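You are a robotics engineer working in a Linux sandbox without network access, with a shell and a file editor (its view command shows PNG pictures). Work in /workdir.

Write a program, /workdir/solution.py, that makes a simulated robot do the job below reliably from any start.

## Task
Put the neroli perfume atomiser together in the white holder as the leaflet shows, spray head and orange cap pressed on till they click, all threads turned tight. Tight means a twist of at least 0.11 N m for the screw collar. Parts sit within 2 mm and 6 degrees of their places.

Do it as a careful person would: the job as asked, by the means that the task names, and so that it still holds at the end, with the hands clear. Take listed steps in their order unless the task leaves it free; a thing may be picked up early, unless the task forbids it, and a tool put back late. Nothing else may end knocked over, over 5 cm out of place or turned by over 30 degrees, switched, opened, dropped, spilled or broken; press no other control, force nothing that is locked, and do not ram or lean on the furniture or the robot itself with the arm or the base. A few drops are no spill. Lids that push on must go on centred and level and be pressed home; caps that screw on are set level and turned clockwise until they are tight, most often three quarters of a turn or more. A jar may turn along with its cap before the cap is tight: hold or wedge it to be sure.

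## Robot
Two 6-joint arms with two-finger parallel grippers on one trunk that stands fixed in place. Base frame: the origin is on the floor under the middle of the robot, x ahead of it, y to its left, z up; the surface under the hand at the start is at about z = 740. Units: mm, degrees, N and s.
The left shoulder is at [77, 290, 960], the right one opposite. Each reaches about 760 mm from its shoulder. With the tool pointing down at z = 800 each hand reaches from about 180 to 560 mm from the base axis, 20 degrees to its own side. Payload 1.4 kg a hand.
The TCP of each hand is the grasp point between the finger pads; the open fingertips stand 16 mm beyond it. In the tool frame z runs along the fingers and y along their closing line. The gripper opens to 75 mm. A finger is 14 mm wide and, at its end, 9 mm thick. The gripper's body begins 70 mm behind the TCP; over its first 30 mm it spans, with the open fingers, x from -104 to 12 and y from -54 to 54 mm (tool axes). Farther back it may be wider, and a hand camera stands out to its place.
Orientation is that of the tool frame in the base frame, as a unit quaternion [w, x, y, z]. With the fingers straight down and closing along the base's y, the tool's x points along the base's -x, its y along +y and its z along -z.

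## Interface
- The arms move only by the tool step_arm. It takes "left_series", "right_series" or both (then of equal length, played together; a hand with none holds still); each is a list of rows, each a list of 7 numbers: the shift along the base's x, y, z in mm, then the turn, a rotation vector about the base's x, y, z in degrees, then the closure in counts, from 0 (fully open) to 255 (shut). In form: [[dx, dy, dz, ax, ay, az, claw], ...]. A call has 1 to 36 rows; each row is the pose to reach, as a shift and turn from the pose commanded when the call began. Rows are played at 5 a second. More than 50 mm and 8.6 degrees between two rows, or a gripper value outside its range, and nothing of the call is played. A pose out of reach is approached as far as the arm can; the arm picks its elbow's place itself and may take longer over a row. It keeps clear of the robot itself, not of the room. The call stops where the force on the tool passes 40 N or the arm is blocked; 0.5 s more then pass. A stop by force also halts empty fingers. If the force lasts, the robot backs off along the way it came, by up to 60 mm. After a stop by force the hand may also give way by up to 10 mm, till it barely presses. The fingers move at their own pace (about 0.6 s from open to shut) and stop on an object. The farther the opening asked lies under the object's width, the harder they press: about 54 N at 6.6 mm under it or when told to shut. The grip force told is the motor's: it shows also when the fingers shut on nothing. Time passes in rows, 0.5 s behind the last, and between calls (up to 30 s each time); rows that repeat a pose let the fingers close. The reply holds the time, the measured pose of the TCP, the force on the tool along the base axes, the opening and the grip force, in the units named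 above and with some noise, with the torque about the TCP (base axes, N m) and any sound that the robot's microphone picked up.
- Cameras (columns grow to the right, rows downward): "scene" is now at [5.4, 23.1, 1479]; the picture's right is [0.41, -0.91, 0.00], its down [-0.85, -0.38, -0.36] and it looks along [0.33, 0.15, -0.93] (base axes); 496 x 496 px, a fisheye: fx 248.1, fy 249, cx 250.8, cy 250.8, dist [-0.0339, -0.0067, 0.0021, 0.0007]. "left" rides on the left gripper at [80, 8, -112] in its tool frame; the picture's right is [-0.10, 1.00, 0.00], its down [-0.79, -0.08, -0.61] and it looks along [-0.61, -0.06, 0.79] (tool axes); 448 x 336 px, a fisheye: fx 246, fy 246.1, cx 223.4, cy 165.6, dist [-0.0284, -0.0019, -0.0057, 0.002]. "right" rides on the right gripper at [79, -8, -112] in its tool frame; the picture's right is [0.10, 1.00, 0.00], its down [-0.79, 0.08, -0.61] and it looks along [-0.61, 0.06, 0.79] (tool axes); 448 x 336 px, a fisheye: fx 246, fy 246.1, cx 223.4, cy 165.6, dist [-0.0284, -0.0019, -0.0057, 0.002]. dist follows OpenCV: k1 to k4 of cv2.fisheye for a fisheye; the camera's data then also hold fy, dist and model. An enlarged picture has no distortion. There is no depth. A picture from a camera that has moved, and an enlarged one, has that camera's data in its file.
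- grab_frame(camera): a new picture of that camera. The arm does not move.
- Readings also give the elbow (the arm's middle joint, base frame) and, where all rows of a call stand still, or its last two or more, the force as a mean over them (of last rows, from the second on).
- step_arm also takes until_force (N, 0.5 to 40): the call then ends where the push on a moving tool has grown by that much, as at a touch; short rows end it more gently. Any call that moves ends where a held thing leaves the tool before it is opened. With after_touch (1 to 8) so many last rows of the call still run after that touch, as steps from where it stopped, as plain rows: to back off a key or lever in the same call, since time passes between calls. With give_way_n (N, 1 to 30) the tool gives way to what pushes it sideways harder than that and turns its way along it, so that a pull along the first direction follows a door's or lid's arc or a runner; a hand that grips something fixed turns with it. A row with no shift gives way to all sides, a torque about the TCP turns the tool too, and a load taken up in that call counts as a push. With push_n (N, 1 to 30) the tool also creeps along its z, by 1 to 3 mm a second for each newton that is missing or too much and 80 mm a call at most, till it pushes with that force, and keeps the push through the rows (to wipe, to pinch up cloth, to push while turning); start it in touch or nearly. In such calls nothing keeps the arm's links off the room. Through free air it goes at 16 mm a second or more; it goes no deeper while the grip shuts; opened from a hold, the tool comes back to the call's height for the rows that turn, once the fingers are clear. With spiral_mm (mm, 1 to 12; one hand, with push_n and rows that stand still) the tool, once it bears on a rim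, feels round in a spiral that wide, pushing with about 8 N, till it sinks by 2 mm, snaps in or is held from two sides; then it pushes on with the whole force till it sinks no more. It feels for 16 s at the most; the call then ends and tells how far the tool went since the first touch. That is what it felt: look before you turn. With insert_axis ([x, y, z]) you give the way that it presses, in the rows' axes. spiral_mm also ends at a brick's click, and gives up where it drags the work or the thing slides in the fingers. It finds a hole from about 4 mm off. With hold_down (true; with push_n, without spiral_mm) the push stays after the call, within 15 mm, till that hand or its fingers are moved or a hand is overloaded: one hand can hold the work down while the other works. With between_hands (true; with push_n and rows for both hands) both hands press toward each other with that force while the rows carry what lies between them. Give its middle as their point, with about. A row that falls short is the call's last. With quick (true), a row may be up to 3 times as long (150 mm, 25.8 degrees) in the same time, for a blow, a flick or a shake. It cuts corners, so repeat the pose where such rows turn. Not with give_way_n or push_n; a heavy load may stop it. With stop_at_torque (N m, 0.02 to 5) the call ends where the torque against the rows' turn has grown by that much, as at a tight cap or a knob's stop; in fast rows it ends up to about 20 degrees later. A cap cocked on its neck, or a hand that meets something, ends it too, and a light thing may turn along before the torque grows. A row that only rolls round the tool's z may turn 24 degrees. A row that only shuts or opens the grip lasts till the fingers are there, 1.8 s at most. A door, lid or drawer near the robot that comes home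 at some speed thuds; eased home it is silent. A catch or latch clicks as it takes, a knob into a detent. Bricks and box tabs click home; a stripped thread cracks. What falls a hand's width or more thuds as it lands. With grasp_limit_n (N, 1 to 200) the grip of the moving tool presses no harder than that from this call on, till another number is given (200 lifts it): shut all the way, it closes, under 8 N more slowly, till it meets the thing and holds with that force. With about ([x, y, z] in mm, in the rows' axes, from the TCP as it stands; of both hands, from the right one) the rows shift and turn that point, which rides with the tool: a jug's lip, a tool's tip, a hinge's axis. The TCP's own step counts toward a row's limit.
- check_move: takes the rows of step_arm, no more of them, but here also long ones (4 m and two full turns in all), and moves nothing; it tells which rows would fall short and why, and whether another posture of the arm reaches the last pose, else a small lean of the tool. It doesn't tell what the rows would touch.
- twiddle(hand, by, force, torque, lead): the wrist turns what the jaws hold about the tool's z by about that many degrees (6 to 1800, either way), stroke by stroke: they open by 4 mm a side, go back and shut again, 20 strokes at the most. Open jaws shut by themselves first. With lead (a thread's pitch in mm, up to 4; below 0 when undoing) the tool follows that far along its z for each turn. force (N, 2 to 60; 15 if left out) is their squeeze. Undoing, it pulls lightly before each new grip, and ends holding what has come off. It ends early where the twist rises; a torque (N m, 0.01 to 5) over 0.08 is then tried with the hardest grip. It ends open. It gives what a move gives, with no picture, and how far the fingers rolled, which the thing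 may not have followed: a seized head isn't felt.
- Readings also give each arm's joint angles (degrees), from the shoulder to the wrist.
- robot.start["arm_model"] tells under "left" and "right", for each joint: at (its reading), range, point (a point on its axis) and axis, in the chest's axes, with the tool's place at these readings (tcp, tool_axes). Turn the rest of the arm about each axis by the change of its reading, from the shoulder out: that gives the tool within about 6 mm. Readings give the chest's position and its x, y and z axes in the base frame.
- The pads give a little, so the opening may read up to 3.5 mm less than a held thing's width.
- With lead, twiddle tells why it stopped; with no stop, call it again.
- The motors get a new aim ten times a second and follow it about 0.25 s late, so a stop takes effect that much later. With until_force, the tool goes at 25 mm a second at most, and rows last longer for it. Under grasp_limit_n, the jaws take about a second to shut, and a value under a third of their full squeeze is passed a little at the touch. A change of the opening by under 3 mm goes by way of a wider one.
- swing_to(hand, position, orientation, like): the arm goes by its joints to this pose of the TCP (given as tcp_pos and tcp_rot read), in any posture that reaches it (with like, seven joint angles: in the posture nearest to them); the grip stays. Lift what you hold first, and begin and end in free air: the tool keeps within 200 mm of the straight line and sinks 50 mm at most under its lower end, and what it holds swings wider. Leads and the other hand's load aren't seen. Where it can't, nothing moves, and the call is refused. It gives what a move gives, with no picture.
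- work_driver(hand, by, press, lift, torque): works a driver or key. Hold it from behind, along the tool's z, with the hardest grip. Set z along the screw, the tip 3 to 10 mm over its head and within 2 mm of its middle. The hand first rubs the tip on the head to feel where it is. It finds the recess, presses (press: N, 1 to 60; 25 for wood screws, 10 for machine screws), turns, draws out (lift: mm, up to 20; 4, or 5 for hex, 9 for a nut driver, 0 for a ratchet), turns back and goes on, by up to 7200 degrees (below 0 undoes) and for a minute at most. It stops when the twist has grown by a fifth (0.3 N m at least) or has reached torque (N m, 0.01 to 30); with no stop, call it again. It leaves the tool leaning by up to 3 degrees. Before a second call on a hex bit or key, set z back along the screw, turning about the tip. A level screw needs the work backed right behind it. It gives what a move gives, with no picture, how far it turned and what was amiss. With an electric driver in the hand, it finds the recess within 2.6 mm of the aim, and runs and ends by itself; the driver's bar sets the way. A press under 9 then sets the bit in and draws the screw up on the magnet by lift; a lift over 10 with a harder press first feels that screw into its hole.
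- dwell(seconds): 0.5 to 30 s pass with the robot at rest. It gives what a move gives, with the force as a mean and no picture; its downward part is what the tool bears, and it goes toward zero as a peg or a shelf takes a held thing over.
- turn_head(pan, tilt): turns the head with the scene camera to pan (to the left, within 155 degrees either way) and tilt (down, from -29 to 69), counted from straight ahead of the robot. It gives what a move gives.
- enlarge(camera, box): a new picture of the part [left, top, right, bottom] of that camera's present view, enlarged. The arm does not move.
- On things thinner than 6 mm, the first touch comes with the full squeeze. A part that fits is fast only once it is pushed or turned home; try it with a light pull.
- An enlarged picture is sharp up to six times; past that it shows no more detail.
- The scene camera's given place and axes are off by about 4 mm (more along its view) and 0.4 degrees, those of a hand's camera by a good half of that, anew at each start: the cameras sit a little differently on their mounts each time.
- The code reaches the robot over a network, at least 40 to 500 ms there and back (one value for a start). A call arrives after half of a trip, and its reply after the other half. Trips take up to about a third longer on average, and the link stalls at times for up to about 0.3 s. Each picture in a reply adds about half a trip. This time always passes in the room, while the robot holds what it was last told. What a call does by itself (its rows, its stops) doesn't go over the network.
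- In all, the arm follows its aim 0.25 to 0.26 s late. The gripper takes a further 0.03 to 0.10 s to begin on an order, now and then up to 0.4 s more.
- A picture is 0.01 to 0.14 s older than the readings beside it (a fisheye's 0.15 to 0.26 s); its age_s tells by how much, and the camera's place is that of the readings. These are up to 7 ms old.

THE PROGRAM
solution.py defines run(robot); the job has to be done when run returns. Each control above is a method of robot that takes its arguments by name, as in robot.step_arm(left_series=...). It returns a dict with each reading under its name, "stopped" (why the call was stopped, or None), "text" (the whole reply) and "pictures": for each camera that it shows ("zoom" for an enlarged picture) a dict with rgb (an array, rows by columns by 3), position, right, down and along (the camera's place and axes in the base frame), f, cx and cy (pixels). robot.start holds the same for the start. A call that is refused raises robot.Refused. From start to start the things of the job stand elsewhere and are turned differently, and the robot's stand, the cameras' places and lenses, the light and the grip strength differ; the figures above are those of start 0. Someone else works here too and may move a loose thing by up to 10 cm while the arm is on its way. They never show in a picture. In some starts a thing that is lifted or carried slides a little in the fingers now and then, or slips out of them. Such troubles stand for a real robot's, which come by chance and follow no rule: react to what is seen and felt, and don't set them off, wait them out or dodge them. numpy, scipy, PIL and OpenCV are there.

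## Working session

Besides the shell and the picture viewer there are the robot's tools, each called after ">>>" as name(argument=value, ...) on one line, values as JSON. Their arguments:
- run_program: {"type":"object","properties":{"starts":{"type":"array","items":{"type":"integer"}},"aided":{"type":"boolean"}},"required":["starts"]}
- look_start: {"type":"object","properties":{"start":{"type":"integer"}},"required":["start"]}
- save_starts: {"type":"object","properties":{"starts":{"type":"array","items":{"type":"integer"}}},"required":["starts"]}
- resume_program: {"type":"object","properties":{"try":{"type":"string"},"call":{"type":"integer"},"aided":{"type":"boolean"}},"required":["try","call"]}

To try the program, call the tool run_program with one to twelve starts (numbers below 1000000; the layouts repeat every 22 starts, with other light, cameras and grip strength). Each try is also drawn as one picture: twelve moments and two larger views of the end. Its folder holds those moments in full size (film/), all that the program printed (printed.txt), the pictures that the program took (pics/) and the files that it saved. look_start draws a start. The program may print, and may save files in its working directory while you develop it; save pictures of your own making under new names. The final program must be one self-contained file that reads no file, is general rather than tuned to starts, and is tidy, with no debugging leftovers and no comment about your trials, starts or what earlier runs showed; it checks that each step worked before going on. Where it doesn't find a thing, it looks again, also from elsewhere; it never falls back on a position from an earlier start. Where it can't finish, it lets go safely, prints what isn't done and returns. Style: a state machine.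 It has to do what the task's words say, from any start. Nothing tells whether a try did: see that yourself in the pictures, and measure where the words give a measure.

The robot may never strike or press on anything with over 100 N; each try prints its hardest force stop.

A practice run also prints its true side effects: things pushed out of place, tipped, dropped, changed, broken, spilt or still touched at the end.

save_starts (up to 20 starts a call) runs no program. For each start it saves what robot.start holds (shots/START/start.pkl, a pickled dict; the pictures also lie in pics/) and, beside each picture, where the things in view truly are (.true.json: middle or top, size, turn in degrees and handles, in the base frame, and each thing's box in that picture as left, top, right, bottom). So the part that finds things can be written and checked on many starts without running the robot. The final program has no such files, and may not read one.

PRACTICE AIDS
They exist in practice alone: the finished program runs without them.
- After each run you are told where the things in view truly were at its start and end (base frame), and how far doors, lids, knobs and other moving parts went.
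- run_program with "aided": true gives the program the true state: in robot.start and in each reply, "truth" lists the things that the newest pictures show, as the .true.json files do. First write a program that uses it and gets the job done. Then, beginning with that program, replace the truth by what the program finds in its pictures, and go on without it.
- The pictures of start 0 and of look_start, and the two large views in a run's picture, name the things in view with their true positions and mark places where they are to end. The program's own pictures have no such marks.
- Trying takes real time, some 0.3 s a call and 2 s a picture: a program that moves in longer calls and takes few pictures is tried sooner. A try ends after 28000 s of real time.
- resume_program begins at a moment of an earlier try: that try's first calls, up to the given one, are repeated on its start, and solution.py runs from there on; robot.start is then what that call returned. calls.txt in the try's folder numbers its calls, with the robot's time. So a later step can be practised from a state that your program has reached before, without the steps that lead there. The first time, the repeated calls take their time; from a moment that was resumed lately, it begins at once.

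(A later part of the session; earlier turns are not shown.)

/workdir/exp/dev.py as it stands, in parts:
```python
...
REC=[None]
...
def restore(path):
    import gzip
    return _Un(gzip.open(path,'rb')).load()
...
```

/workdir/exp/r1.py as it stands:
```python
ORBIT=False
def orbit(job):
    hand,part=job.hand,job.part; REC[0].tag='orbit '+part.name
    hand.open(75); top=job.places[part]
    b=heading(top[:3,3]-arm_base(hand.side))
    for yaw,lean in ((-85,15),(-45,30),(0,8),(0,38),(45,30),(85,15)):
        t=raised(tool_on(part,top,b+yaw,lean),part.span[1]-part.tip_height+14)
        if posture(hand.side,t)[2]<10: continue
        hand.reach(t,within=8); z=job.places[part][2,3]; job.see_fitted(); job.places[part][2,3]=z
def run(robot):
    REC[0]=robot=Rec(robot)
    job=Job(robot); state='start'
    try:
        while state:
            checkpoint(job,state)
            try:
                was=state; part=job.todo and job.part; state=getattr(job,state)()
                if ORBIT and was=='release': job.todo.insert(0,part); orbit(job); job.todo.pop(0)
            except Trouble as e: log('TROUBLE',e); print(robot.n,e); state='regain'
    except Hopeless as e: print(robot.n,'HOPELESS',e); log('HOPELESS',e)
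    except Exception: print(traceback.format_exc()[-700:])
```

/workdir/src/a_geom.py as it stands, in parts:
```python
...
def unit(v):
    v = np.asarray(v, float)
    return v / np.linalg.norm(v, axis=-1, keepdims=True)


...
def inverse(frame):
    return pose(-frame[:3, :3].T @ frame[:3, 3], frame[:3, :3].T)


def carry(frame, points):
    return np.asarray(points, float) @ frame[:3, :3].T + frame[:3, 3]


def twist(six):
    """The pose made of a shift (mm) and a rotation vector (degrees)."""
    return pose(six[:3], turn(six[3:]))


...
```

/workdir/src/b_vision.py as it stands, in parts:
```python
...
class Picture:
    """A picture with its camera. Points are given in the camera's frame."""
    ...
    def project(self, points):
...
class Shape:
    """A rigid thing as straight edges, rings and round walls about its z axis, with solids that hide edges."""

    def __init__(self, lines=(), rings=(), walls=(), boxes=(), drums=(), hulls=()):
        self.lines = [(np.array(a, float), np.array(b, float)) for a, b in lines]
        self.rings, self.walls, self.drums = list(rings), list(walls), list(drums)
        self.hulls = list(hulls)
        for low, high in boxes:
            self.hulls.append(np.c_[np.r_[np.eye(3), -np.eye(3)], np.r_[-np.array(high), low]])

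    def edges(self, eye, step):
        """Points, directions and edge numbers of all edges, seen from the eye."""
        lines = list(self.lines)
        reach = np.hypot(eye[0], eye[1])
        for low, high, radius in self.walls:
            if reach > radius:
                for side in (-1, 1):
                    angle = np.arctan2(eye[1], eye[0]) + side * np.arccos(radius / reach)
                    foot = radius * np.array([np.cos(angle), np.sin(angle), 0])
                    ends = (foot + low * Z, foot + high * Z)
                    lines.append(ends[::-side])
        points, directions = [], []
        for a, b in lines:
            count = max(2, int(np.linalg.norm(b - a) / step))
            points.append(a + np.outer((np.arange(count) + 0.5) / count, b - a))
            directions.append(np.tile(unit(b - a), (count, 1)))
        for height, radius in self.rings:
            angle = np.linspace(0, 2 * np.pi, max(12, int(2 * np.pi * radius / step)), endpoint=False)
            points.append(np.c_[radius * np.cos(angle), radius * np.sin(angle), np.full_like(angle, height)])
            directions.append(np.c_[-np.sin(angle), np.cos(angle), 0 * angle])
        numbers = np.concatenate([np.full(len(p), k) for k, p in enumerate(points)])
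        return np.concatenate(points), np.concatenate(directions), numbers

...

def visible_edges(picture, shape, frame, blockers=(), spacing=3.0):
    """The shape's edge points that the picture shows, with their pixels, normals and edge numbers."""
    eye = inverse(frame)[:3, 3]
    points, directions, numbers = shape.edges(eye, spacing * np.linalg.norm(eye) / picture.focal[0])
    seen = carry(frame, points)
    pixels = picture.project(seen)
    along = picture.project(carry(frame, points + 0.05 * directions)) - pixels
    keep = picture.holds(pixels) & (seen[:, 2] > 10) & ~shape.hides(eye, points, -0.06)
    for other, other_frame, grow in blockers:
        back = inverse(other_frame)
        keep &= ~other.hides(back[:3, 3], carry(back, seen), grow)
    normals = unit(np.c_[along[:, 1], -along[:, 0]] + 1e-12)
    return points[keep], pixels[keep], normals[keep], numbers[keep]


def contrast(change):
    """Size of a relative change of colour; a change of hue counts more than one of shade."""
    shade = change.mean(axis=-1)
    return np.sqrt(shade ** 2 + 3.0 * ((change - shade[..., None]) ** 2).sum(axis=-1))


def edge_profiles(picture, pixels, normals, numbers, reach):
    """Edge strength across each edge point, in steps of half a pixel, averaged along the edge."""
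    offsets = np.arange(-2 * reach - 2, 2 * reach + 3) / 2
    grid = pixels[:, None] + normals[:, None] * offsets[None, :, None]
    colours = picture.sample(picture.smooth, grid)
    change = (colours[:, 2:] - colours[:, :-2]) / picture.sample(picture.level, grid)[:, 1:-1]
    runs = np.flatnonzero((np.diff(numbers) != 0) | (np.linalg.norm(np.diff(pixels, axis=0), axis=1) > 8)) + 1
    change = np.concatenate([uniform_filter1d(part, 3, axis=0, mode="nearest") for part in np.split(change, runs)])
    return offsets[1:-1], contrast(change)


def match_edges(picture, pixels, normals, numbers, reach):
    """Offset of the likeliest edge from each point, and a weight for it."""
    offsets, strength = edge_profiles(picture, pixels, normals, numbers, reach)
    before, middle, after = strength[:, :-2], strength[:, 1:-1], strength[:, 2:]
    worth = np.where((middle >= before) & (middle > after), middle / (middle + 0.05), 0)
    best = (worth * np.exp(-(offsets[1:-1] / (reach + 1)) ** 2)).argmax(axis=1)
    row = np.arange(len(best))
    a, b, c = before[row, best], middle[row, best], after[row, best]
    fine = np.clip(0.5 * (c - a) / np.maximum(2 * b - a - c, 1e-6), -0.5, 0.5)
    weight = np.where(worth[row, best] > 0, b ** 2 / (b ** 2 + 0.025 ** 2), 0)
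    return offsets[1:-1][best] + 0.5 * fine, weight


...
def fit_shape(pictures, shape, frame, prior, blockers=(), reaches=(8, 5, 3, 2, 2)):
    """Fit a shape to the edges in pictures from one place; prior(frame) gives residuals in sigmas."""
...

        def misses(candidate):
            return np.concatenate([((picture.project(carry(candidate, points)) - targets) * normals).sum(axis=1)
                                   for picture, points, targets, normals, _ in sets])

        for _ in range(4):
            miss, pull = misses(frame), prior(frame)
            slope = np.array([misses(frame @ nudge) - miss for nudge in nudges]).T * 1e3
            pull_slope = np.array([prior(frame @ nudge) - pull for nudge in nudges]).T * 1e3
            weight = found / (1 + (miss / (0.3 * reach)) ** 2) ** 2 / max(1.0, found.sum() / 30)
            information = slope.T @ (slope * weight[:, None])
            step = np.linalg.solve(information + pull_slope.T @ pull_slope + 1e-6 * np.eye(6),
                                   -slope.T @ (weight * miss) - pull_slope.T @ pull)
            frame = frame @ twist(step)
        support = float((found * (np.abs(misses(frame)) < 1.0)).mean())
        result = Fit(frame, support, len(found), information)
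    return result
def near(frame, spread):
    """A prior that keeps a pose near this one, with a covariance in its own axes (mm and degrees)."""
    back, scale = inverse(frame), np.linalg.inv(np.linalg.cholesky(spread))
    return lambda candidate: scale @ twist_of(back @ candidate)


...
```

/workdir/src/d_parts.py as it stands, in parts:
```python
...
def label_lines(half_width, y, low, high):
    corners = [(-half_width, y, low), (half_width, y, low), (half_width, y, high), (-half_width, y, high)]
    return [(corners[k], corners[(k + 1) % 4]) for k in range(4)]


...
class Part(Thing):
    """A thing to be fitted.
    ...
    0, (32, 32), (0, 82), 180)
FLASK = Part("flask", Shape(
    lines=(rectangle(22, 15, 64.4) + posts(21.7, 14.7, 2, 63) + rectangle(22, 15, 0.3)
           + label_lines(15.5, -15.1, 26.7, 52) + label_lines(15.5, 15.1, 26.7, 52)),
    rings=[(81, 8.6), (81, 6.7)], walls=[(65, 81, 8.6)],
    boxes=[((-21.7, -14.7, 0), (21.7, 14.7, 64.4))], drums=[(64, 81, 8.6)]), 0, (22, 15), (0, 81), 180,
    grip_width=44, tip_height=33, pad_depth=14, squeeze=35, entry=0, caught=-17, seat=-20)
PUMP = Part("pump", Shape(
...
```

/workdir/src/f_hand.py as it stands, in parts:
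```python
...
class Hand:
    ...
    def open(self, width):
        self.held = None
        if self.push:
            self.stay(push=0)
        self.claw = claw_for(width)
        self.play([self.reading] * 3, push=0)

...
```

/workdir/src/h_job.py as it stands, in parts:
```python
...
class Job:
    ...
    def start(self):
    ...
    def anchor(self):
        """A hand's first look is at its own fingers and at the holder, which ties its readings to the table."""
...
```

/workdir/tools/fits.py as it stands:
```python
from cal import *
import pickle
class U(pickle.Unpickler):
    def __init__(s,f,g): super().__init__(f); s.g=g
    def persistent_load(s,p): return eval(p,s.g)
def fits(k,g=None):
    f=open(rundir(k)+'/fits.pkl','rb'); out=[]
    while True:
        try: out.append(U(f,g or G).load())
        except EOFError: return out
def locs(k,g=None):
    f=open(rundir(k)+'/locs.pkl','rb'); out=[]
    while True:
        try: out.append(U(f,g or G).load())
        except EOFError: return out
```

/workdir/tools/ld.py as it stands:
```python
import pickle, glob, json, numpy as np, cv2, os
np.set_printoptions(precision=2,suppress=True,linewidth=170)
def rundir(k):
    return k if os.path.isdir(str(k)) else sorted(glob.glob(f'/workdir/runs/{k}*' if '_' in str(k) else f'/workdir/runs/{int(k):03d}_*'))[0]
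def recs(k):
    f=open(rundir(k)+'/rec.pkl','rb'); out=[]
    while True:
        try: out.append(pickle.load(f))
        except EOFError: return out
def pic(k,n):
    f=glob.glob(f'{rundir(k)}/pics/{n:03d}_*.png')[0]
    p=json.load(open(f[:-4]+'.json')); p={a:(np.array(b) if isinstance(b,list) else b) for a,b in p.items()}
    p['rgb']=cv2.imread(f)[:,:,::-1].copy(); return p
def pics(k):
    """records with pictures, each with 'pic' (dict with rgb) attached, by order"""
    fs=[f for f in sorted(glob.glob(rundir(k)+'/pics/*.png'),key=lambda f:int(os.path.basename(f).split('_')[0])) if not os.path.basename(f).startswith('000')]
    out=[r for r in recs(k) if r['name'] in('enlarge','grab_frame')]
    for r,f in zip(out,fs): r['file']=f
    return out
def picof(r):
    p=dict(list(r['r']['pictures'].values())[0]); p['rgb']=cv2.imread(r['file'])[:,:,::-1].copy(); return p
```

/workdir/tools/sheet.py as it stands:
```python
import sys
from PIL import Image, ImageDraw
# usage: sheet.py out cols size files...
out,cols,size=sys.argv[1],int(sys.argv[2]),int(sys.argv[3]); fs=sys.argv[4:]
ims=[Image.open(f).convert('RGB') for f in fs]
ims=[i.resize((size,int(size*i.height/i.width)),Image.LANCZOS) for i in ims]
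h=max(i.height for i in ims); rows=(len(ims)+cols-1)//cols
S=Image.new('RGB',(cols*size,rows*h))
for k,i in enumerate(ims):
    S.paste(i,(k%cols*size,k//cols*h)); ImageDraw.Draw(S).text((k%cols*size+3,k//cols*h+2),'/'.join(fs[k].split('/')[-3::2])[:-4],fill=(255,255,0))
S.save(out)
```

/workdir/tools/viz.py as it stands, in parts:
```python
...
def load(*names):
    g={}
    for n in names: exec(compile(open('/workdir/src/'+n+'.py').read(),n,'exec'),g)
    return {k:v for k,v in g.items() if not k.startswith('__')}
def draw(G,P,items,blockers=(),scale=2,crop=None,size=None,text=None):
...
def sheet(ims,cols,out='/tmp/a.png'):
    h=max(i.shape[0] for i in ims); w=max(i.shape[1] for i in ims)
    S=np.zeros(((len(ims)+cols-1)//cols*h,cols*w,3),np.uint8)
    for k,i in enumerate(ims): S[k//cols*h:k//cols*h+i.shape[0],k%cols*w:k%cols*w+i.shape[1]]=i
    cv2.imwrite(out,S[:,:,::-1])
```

```bash
cd /workdir; tools/py - <<'E'
import re
p='src/b_vision.py'; s=open(p).read()
s=s.replace('''    """A rigid thing as straight edges, rings and round walls about its z axis, with solids that hide edges."""

    def __init__(self, lines=(), rings=(), walls=(), boxes=(), drums=(), hulls=()):
        self.lines = [(np.array(a, float), np.array(b, float)) for a, b in lines]
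        self.rings, self.walls, self.drums = list(rings), list(walls), list(drums)
''','''    """A rigid thing as straight edges, rounded blocks, and rings and walls about its z axis; its solids hide edges."""

    def __init__(self, lines=(), rounded=(), rings=(), walls=(), boxes=(), drums=(), hulls=()):
        self.lines = [(np.array(a, float), np.array(b, float)) for a, b in lines]
        self.rounded, self.rings, self.walls, self.drums = list(rounded), list(rings), list(walls), list(drums)
''')
s=s.replace('''        lines = list(self.lines)
        reach =''','''        lines = list(self.lines)
        for low, high, radius in self.rounded:
            middle, core = np.add(low, high) / 2, np.subtract(high, low) / 2 - radius
            for out in map(np.array, itertools.product((-1, 0, 1), repeat=3)):
                if np.abs(out).sum() == 2:
                    along = core * (out == 0)
                    normal = unit(np.cross(along, eye - middle - out * core))
                    normal *= np.sign(normal @ out)
                    if (normal * out >= 0).all():
                        point = middle + out * core + radius * normal
                        lines.append((point - along, point + along))
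        reach =''')
s=s.replace('''            pull_slope = np.array''','''            slope[:, 5] *= bool(shape.lines)
            pull_slope = np.array''')
open(p,'w').write(s)
E
cat > tools/cal2.py <<'E'
# joint Gauss-Newton fit of shape dimensions and per-picture poses
from fits import *
def caldims(make,d0,sig,obs,iters=(4,3,3,2,2,2,2),verbose=True):
    """obs: list of [picture, frame, blockers, prior or None]; sig: prior sigma per dimension"""
    d0=np.array(d0,float); d=d0.copy(); nf=len(d); sig=np.array(sig,float); N=nf+6*len(obs)
    for reach in iters:
        H=np.zeros((N,N)); g=np.zeros(N); sup=[]
        H[:nf,:nf]=np.diag(sig**-2.); g[:nf]=(d-d0)/sig**2
        for i,o in enumerate(obs):
            P,fr,bl=o[:3]; sh=make(d); eye=inverse(fr)[:3,3]; step=3*np.linalg.norm(eye)/P.focal[0]
            pts,pix,nr,num=visible_edges(P,sh,fr,bl); off,w=match_edges(P,pix,nr,num,reach)
            allp,_,alln=sh.edges(eye,step); idx=np.array([np.argmin(((allp-p)**2).sum(1)) for p in pts])
            m=lambda f,q:((P.project(carry(f,q))-pix)*nr).sum(1)
            J=np.zeros((len(pts),N))
            for k in range(nf):
                for e in(1e-4,-1e-4):
                    dd=d.copy(); dd[k]+=e; p2=make(dd).edges(eye,step)[0]
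                    if len(p2)==len(allp): J[:,k]=m(fr,p2[idx])/e; break
            s=slice(nf+6*i,nf+6*i+6); nud=[twist(x) for x in np.eye(6)*1e-3]
            J[:,s]=np.array([m(fr@t,pts) for t in nud]).T*1e3
            if not sh.lines: J[:,s.stop-1]=0
            sup.append((w*(abs(off)<1)).mean())
            w=w/(1+(off/(.4*reach))**2)**2/8
            H+=J.T@(J*w[:,None]); g+=J.T@(w*-off); H[s,s]+=1e-3*np.eye(6)
            if len(o)>3 and o[3]:
                r=o[3](fr); Jp=np.array([o[3](fr@t)-r for t in nud]).T*1e3; H[s,s]+=Jp.T@Jp; g[s]+=Jp.T@r
        x=-np.linalg.solve(H,g); d+=x[:nf]
        for i,o in enumerate(obs): o[1]=o[1]@twist(x[nf+6*i:nf+6*i+6])
    if verbose: print(d,'\n sd',np.sqrt(np.diag(np.linalg.inv(H)))[:nf],'\n support',np.array(sup))
    return d
def edge_stats(shape,obs):
    """support and mean offset of each edge (by its middle point)"""
    st={}
    for o in obs:
        P,fr,bl=o[:3]; pts,pix,nr,num=visible_edges(P,shape,fr,bl); off,w=match_edges(P,pix,nr,num,2)
        for k in np.unique(num):
            m=num==k; key=tuple(np.round(np.abs(pts[m]).mean(0)/3).astype(int)*3); st.setdefault(key,[]).append(((w[m]*(abs(off[m])<1)).mean(),m.sum()))
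    for k,v in sorted(st.items(),key=lambda e:e[0][::-1]):
        v=np.array(v)
        if v[:,1].sum()>40: print(np.array(k),'%.2f'%np.average(v[:,0],weights=v[:,1]),int(v[:,1].sum()))
E
cat > /tmp/c3.py <<'E'
from cal2 import *
def flask(d):
    hx,hy,top,r,lw,ll,lh,st,nr,ni,nt,nw=d
    lines=[]
    for y in(-15.1,15.1):
        lines+=label_lines(lw,y,ll,lh)+[((-lw,y,z),(lw,y,z)) for z in(ll-st,lh+st)]
    return Shape(lines=lines,rounded=[((-hx,-hy,0),(hx,hy,top),r)],rings=[(nt,nr),(nt,ni)],walls=[(top+1,nt-1,nw)],
      boxes=[((-hx+.35*r,-hy+.35*r,.35*r),(hx-.35*r,hy-.35*r,top-.35*r)),((-19,-15,3),(19,15,60))],drums=[(63,nt,min(nw,nr)-.05)])
obs=[]
for k,ns in(('012',(14,18,29,57,62)),('013_start6',(29,43,95)),('010',None),('009',None)):
    F=[f for f in fits(k) if f['thing']=='flask' and (ns is None or f['n'] in ns)]
    if ns is None: F=F[:3]
    for f in F:
        P=Picture(f['pic']); held=f['spread'][3,3]>2 or f['spread'][4,4]>2
        obs.append([P,f['fit'],f['blockers'],near(f['frame'],f['spread'])])
d0=[22,15,64,2,16,27,51.5,2.2,8.5,6.7,80.5,8.6]
for o in obs: o[1]=fit_shape([o[0]],flask(d0),o[1],o[3],o[2]).frame
d=caldims(flask,d0,[.05,.05,2,1,1,2,2,1,1,1,.3,1],obs,iters=(4,4,3,3,3,2,2,2,2,2))
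for o in obs: o[1]=fit_shape([o[0]],flask(d),o[1],o[3],o[2]).frame
d=caldims(flask,d,[.05,.05,2,1,1,2,2,1,1,1,.3,1],obs,iters=(3,3,2,2,2,2,2))
edge_stats(flask(d),obs)
sheet([draw(G,o[0],[(flask(d),o[1])],o[2],crop=10,size=500)[::-1,::-1] for o in [obs[k] for k in(1,2,3,4,5,7)]],3)
E
tools/py /tmp/c3.py
```

```text
[22.07 14.98 64.45  3.02 15.63 27.39 51.1   1.93  8.48  6.67 80.21  8.7 ] 
 sd [0.04 0.05 0.28 0.33 0.08 0.25 0.24 0.06 0.05 0.05 0.21 0.05] 
 support [0.76 0.78 0.7  0.77 0.81 0.58 0.48 0.51 0.76 0.78 0.64 0.76 0.76 0.7 ]
[22.13 14.97 64.46  3.3  15.39 27.4  51.01  1.92  8.47  6.67 80.02  8.68] 
 sd [0.04 0.05 0.27 0.31 0.05 0.24 0.24 0.06 0.05 0.05 0.21 0.05] 
 support [0.82 0.85 0.73 0.76 0.93 0.64 0.62 0.56 0.81 0.86 0.64 0.8  0.85 0.73]
[ 9 15  0] 0.82 128
[ 9 15  3] 0.12 304
[ 9 15 24] 0.77 419
[ 9 15 27] 0.98 419
[21 12 33] 0.61 1328
[15 15 39] 0.80 644
[21 12 42] 0.75 182
[ 9 15 51] 0.99 419
[ 9 15 54] 0.92 419
[21  6 60] 0.96 209
[21  6 63] 0.86 209
[15 12 63] 0.87 84
[15 15 63] 0.83 175
[ 9  0 72] 0.88 276
[ 9  3 72] 0.94 84
[ 3  3 81] 0.81 574
[ 6  6 81] 0.72 730
```

View /tmp/a.png

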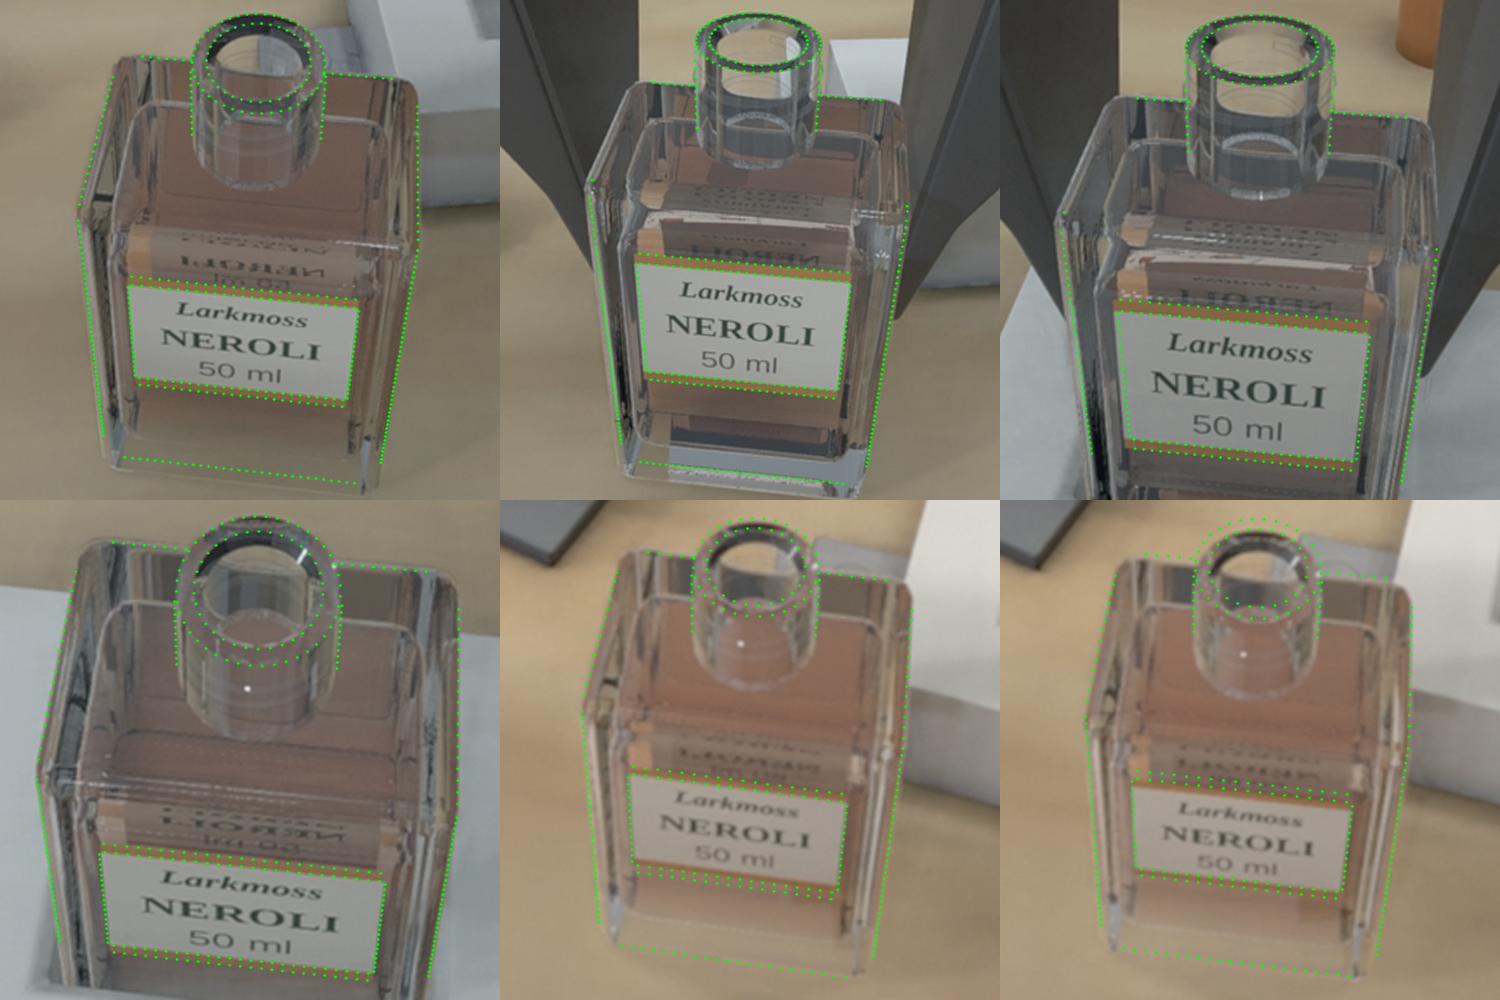

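```bash
cd /workdir; tools/py - <<'E'
p='src/b_vision.py'; s=open(p).read()
s=s.replace('''    """A rigid thing as straight edges, rounded blocks, and rings and walls about its z axis; its solids hide edges."""

    def __init__(self, lines=(), rounded=(), rings=(), walls=(), boxes=(), drums=(), hulls=()):
        self.lines = [(np.array(a, float), np.array(b, float)) for a, b in lines]
''','''    """A rigid thing as straight edges, rounded blocks, and rings and walls about its z axis; its solids hide edges.

    Borders are straight edges that run anticlockwise round a whiter patch.
    """

    def __init__(self, borders=(), lines=(), rounded=(), rings=(), walls=(), boxes=(), drums=(), hulls=()):
        self.lines = [(np.array(a, float), np.array(b, float)) for a, b in (*borders, *lines)]
        self.border_count = len(borders)
''')
s=s.replace('''                    ends = (foot + low * Z, foot + high * Z)
                    lines.append(ends[::-side])
''','''                    lines.append((foot + low * Z, foot + high * Z))
''')
s=s.replace("def edge_profiles(picture, pixels, normals, numbers, reach):","def edge_profiles(picture, shape, pixels, normals, numbers, reach):")
s=s.replace("    return offsets[1:-1], contrast(change)\n","    wrong_way = (numbers < shape.border_count)[:, None] & (change[..., 2] < 0)\n    return offsets[1:-1], np.where(wrong_way, 0, contrast(change))\n")
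s=s.replace("def match_edges(picture, pixels,","def match_edges(picture, shape, pixels,").replace("edge_profiles(picture, pixels, normals, numbers, reach)\n","edge_profiles(picture, shape, pixels, normals, numbers, reach)\n").replace("match_edges(picture, pixels, normals","match_edges(picture, shape, pixels, normals")
open(p,'w').write(s)
p='src/d_parts.py'; s=open(p).read()
s=s.replace('''    corners = [(-half_width, y, low), (half_width, y, low), (half_width, y, high), (-half_width, y, high)]
''','''    x = np.copysign(half_width, y)
    corners = [(x, y, low), (-x, y, low), (-x, y, high), (x, y, high)]
''')
open(p,'w').write(s)
E
sed -i 's/match_edges(P,pix/match_edges(P,sh,pix/; s/pts,pix,nr,num=visible_edges(P,shape,fr,bl); off/sh=shape; pts,pix,nr,num=visible_edges(P,shape,fr,bl); off/' tools/cal2.py
tools/py - <<'E'
s=open('/tmp/c3.py').read()
s=s.replace("+[((-lw,y,z),(lw,y,z)) for z in(ll-st,lh+st)]","").replace("Shape(lines=lines,","Shape(borders=lines,").replace("(-hx,-hy,0),(hx,hy,top)","(-hx,-hy,st),(hx,hy,top)")
s=s.replace("d0=[22,15,64,2,16,27,51.5,2.2,8.5,6.7,80.5,8.6]","d0=[22.1,15,65.3,3,15.4,28.3,51.9,-1,8.47,6.67,80.9,8.68]").replace("1,1,1,.3,1]","1,1,1,.05,1]")
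open('/tmp/c3.py','w').write(s)
E
tools/py /tmp/c3.py
```

```text
[22.11 15.   65.88  3.74 15.3  29.43 52.4  -1.29  8.48  6.67 80.9   8.64] 
 sd [0.04 0.05 0.2  0.3  0.05 0.23 0.15 0.32 0.05 0.04 0.05 0.05] 
 support [0.84 0.88 0.77 0.88 0.93 0.62 0.6  0.52 0.84 0.9  0.78 0.85 0.9  0.78]
[22.11 14.99 66.    3.81 15.27 29.62 52.48 -1.23  8.49  6.67 80.9   8.63] 
 sd [0.04 0.05 0.2  0.3  0.05 0.23 0.15 0.32 0.04 0.04 0.05 0.05] 
 support [0.84 0.87 0.81 0.89 0.93 0.63 0.6  0.59 0.83 0.9  0.77 0.84 0.9  0.8 ]
[ 9 15  0] 0.61 419
[ 9 15 30] 0.82 415
[21 12 33] 0.59 1372
[21 12 42] 0.83 186
[15 15 42] 0.98 624
[ 9 15 51] 0.99 415
[21  6 63] 0.95 404
[15 12 66] 0.99 79
[15 15 66] 0.96 146
[ 9  0 72] 0.89 302
[ 9  3 72] 0.92 42
[ 3  3 81] 0.87 575
[ 6  6 81] 0.85 734
```

View /tmp/a.png

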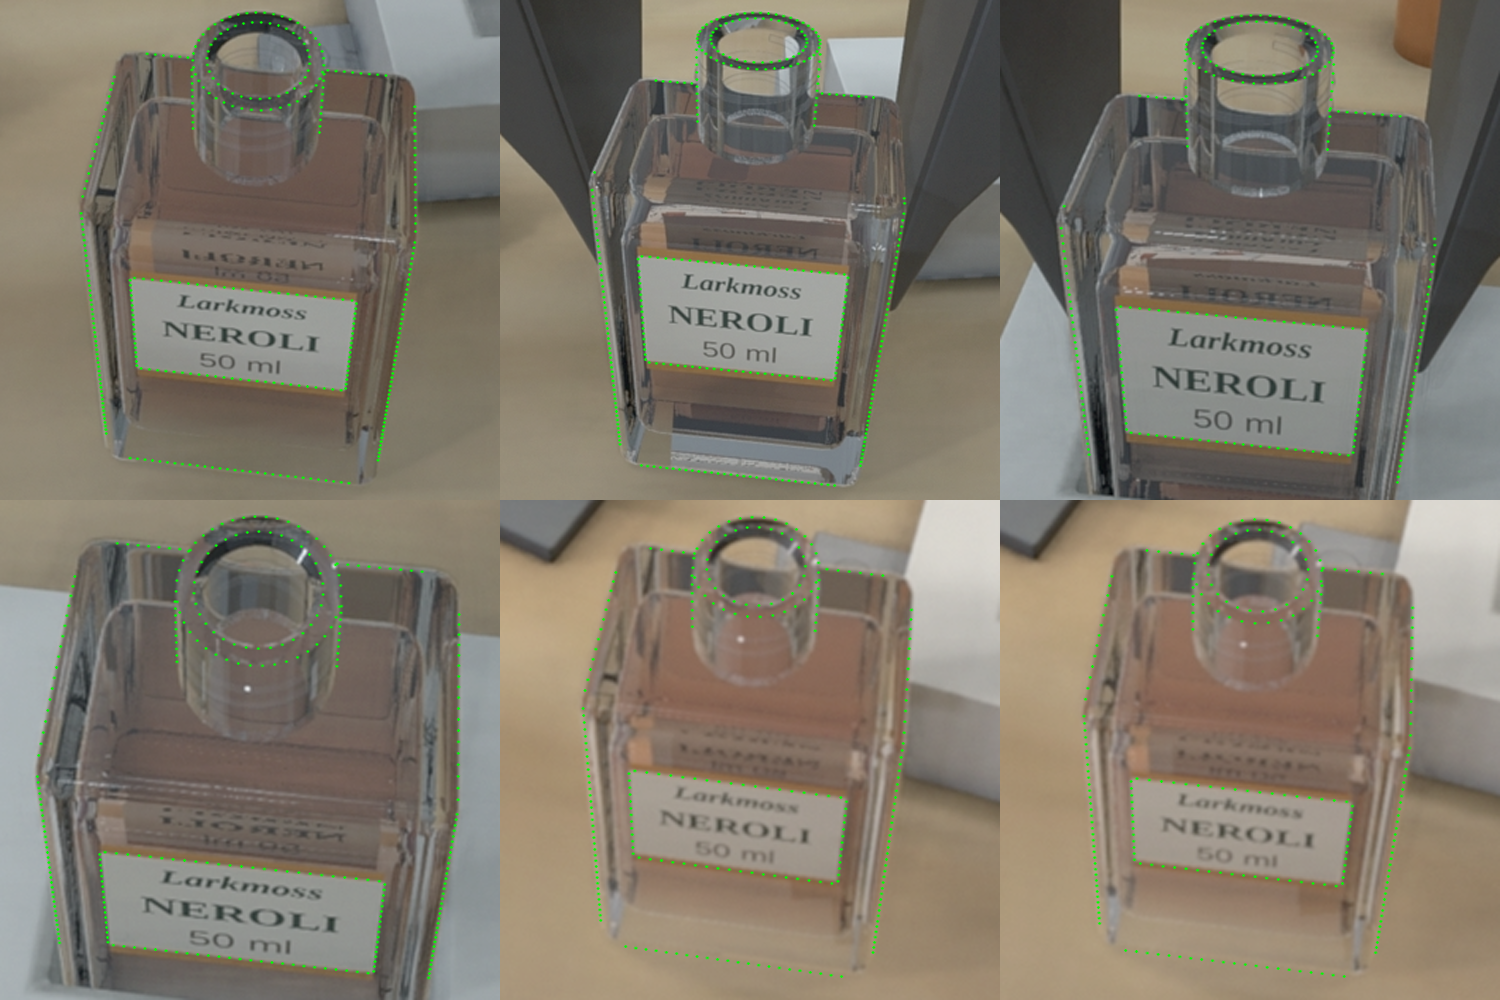

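```bash
cd /workdir; tools/py - <<'E'
p='src/d_parts.py'; s=open(p).read()
a=s.index('FLASK = Part('); b=s.index('    grip_width=44')
s=s[:a]+'''FLASK = Part("flask", Shape(
    borders=label_lines(15.3, -15.1, 29.6, 52.5) + label_lines(15.3, 15.1, 29.6, 52.5),
    rounded=[((-22.1, -15, -1.1), (22.1, 15, 66), 3.7)], rings=[(80.9, 8.5), (80.9, 6.7)], walls=[(67, 80, 8.65)],
    boxes=[((-20.8, -13.7, 0.3), (20.8, 13.7, 64.7)), ((-18, -15, 4), (18, 15, 61))], drums=[(64, 80.9, 8.45)]),
    0, (22, 15), (0, 81), 180,
'''+s[b:]
open(p,'w').write(s)
E
cat > tools/off.py <<'E'
# offline: load a dev build + checkpoint
import numpy as np, os, sys
def build(run='exp/r1.py'):
    import glob
    src=''.join(open(f).read()+'\n\n' for f in sorted(glob.glob('/workdir/src/[a-h]_*.py'))+['/workdir/exp/dev.py','/workdir/'+run])
    g={'__name__':'sol'}; os.makedirs('/tmp/off',exist_ok=True); os.chdir('/tmp/off'); exec(compile(src,'sol','exec'),g)
    class R: n=0; truth={}; tag=None
    g['REC'][0]=R(); return g
E
cat > /tmp/v1.py <<'E'
from off import *
g=build(); globals().update(g)
job=restore('/workdir/runs/013_start0/ck_025_anchor.pk')
def step_arm(**k):
    r=np.array(k['right_series']); print(r[:4]); raise SystemExit
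REC[0].step_arm=step_arm
h=job.hand; print(h.command,h.reading,h.sag,h.drag)
job.anchor()
E
tools/py /tmp/v1.py; tools/py -c "
from ld import *
for r in recs('013_start0')[1:3]: print(r['r']['text'][:900])"
```

```text
[[  -0.3    1.     0.   110. ]
 [   1.     0.3    0.  -490. ]
 [   0.     0.    -1.  1020. ]
 [   0.     0.     0.     1. ]] [[  -0.8    0.6   -0.   169.7]
 [   0.6    0.8   -0.  -493. ]
 [   0.    -0.    -1.  1013.8]
 [   0.     0.     0.     1. ]] [0. 0. 0. 0. 0. 0.] [0. 0. 0. 0. 0. 0.]
[[ 62.2  -3.6  -7.2  -0.3   1.   35.5   0. ]
 [ 66.6  -4.   -9.2  -0.4   0.9  36.8   0. ]
 [ 73.5  -4.3 -11.2  -0.8   0.5  38.8   0. ]
 [ 82.8  -4.5 -13.9  -1.4   0.   41.5   0. ]]
clock: 4.0
left_tcp_pos: [150.2, 482.9, 1019.5]
left_tcp_rot: [0.0, -0.5, 0.866, 0.003]
left_contact_force: [0.9, 0.4, 0.8]
left_torque: [0.02, -0.01, -0.01]
left_width: 75.0
left_grip_force: 0.1
left_joint angles: [-62.9, -4.9, 0.0, 100.2, 84.5, 90.2, -2.9]
left_elbow: [60.2, 298.3, 1221.7]
right_tcp_pos: [254.5, -469.3, 1003.1]
right_tcp_rot: [0.003, 0.001, 1.0, -0.009]
right_contact_force: [-0.3, 0.0, 0.2]
right_torque: [-0.03, -0.02, 0.02]
right_width: 75.2
right_grip_force: 0.1
right_joint angles: [-35.0, 3.9, 0.0, 95.3, 80.0, 90.7, -34.9]
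right_elbow: [90.6, -320.1, 1222.3]
chest position: [0.0, -0.1, 960.0]
chest axes: [[1.0, 0.0001, 0.0], [-0.0001, 1.0, 0.0], [0.0, 0.0, 1.0]]
head pan, tilt: [24.3, 68.8]
clock: 5.6
left_tcp_pos: [149.9, 482.9, 1019.6]
left_tcp_rot: [-0.001, -0.501, 0.866, 0.003]
left_contact_force: [0.8, -0.9, -0.2]
left_torque: [-0.01, 0.01, 0.03]
left_width: 75.0
left_grip_force: 0.1
left_joint angles: [-62.9, -4.9, 0.0, 100.2, 84.5, 90.3, -2.9]
left_elbow: [60.2, 298.3, 1221.7]
right_tcp_pos: [169.7, -493.0, 1013.8]
right_tcp_rot: [-0.007, 0.343, 0.939, -0.007]
right_contact_force: [-0.1, -0.1, -1.2]
right_torque: [0.02, 0.04, -0.03]
right_width: 75.2
right_grip_force: 0.1
right_joint angles: [-56.3, -1.3, 0.0, 98.3, 83.2, 91.1, -16.3]
right_elbow: [70.0, -310.4, 1223.0]
the right forearm leant on something, up to 21 N
chest position: [0.0, -0.1, 960.0]
chest axes: [[1.0, -0.0001, 0.0], [0.0001, 1.0, 0.0], [0.0, 0.0, 1.0]]
head pan, tilt: [24.3, 68.8]
stops so far: 1
stopped (right hand): the arm was blocked; the commanded pose is now the measured one
```

```bash
cd /workdir; ls runs/013_start0/film; tools/py tools/sheet.py /tmp/a.png 3 500 runs/013_start0/pics/000_scene.png runs/013_start0/pics/000_right.png runs/013_start0/pics/005_zoom.png $(ls runs/013_start0/film/* | head -3); grep -l "leant" runs/*/printed.txt runs/*/log.txt 2>/dev/null; cat > /tmp/v1.py <<'E'
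from ld import *
for k in range(20):
    s=pickle.load(open(f'/workdir/shots/{k}/start.pkl','rb'))
    print(k,s['left_tcp_pos'],s['right_tcp_pos'],s['head pan, tilt'])
E
tools/py /tmp/v1.py
```

```text
00_0s.png
01_6s.png
02_11s.png
03_18s.png
04_24s.png
05_29s.png
06_29s.png
07_35s.png
08_43s.png
09_50s.png
10_56s.png
11_56s.png
0 [303.4, 137.4, 964.0] [254.4, -469.2, 1003.2] [24.3, 68.8]
1 [287.9, 165.8, 1010.9] [321.0, -91.9, 962.7] [29.5, 52.4]
2 [267.0, 61.4, 964.3] [213.0, -508.2, 1009.3] [-21.3, 48.1]
3 [273.7, -6.2, 964.9] [315.9, -447.7, 963.2] [-51.8, 60.1]
4 [258.9, 87.1, 1019.7] [306.6, -131.3, 963.2] [34.9, 68.8]
5 [272.5, -10.0, 965.0] [296.4, -395.0, 986.4] [-14.9, 68.8]
6 [272.0, -15.5, 964.7] [293.5, -330.3, 1001.6] [-21.3, 45.2]
7 [272.1, -29.1, 965.0] [264.8, -348.8, 963.6] [-35.3, 58.3]
8 [271.9, -19.3, 964.7] [303.8, -429.3, 963.0] [-51.1, 68.8]
9 [271.7, -15.4, 964.8] [308.0, -322.9, 996.8] [-38.1, 40.5]
10 [268.2, -51.4, 965.5] [284.0, -348.9, 1030.6] [-53.7, 41.8]
11 [311.1, 117.5, 963.5] [312.9, -115.1, 963.1] [-30.6, 58.1]
12 [339.6, 203.6, 963.2] [301.5, -141.8, 1002.9] [14.1, 65.6]
13 [271.3, -23.3, 964.8] [272.5, -284.6, 1027.2] [-24.8, 40.9]
14 [316.1, 348.1, 961.1] [267.6, -339.1, 964.0] [-41.4, 52.5]
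15 [277.9, 436.4, 962.2] [339.7, -200.3, 963.2] [-13.9, 59.3]
16 [268.4, -47.0, 964.8] [288.9, -333.2, 1023.7] [-53.9, 68.8]
17 [243.3, 485.2, 962.8] [277.4, -440.6, 961.2] [-23.5, 58.2]
18 [269.7, 447.8, 962.2] [339.6, -201.1, 963.5] [19.4, 68.8]
19 [270.9, -29.6, 964.8] [248.4, -365.9, 963.2] [-31.4, 68.6]
```

View /tmp/a.png

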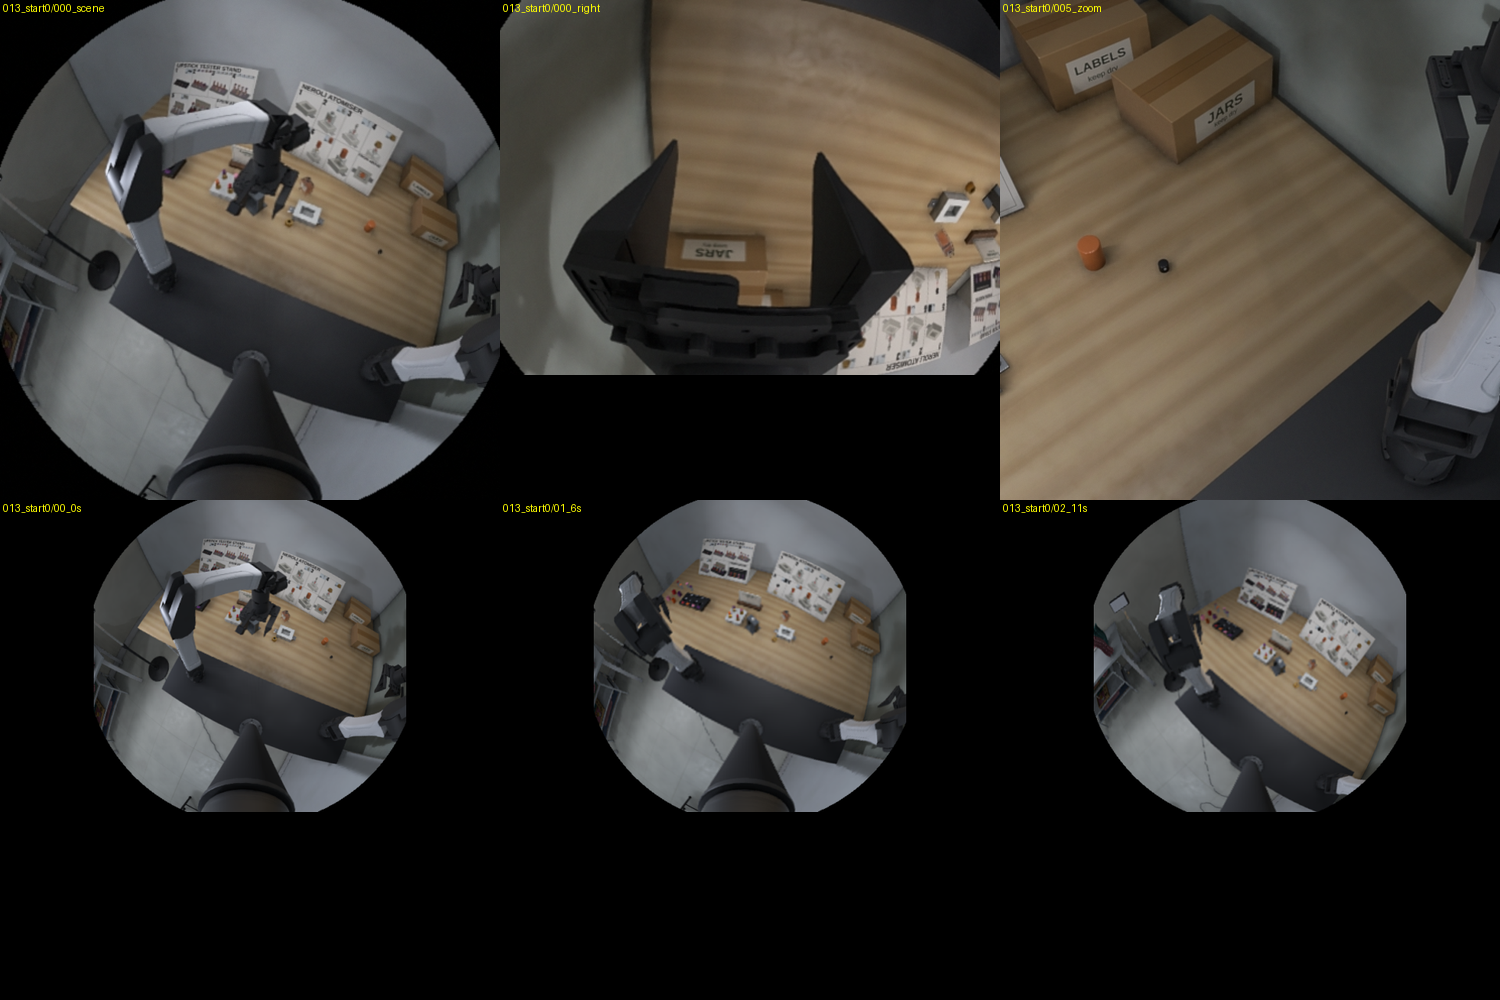

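```bash
cd /workdir; cat > /tmp/v1.py <<'E'
from ld import *
N=['neroli flask','spray pump','screw collar','spray head','perfume overcap','pump holder']
for k in range(20):
    t={}
    for f in glob.glob(f'/workdir/shots/{k}/pics/*.true.json'):
        for x in json.load(open(f))['things']: t[x['name']]=x
    rh=t.get('refill holder') or t.get('cream header sign')
    print(k,*[('(%d,%d)'%tuple(t[n]['centre'][:2]) if n in t else '-') for n in N[:5]], rh and (rh['name'][:3],rh['centre'][:2],rh['yaw']))
E
tools/py /tmp/v1.py
```

```text
0 (563,60) (434,204) (414,69) (453,-268) (522,-202) ('ref', [460.0, 320.0], -90.0)
1 (421,184) - (306,-123) (391,36) (553,-36) ('ref', [460.0, 320.0], -90.0)
2 (508,-250) - (691,-45) (429,-113) (393,-193) ('ref', [510.0, 170.0], -90.0)
3 (424,-215) - (286,-346) (573,-306) (516,-464) ('ref', [622.0, -99.0], -135.0)
4 (347,127) (468,112) (509,-144) (551,7) (529,-45) ('ref', [460.0, 270.0], -90.0)
5 (452,-321) (559,-286) (324,-201) (497,-406) (422,-438) ('ref', [587.0, -64.0], -135.0)
6 (454,-268) (572,-272) (417,-222) (319,-222) (306,-455) None
7 (505,-353) - (391,-218) (294,-433) (387,-543) ('ref', [622.0, -99.0], -135.0)
8 (419,-185) (551,-310) (451,-433) (392,-476) (371,-286) ('ref', [622.0, -99.0], -135.0)
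9 (567,-279) - (500,-425) (332,-253) (416,-237) ('ref', [622.0, -99.0], -135.0)
10 (389,-157) (507,-256) (442,-362) (358,-240) (340,-556) ('ref', [622.0, -99.0], -135.0)
11 (527,-97) (475,158) (405,-62) (400,9) (575,60) ('ref', [460.0, 320.0], -90.0)
12 (613,-7) (556,160) (454,-183) - (547,91) ('ref', [460.0, 320.0], -90.0)
13 (323,-377) (572,-376) (483,-105) (408,-234) (506,-499) None
14 (471,-157) (527,-194) (404,-412) (496,-317) (551,-290) None
15 (570,7) (513,84) (449,-155) (546,-220) (605,-64) ('ref', [460.0, 270.0], -90.0)
16 (425,-421) (477,-225) (279,-409) (459,-369) (411,-333) ('ref', [587.0, -64.0], -135.0)
17 (484,-99) (541,171) (472,58) (574,242) (590,-52) ('ref', [510.0, 320.0], -90.0)
18 (526,20) (582,103) (447,-110) (445,-67) (487,-164) ('ref', [460.0, 320.0], -90.0)
19 (401,-182) - (389,-512) - (400,-422) None
```

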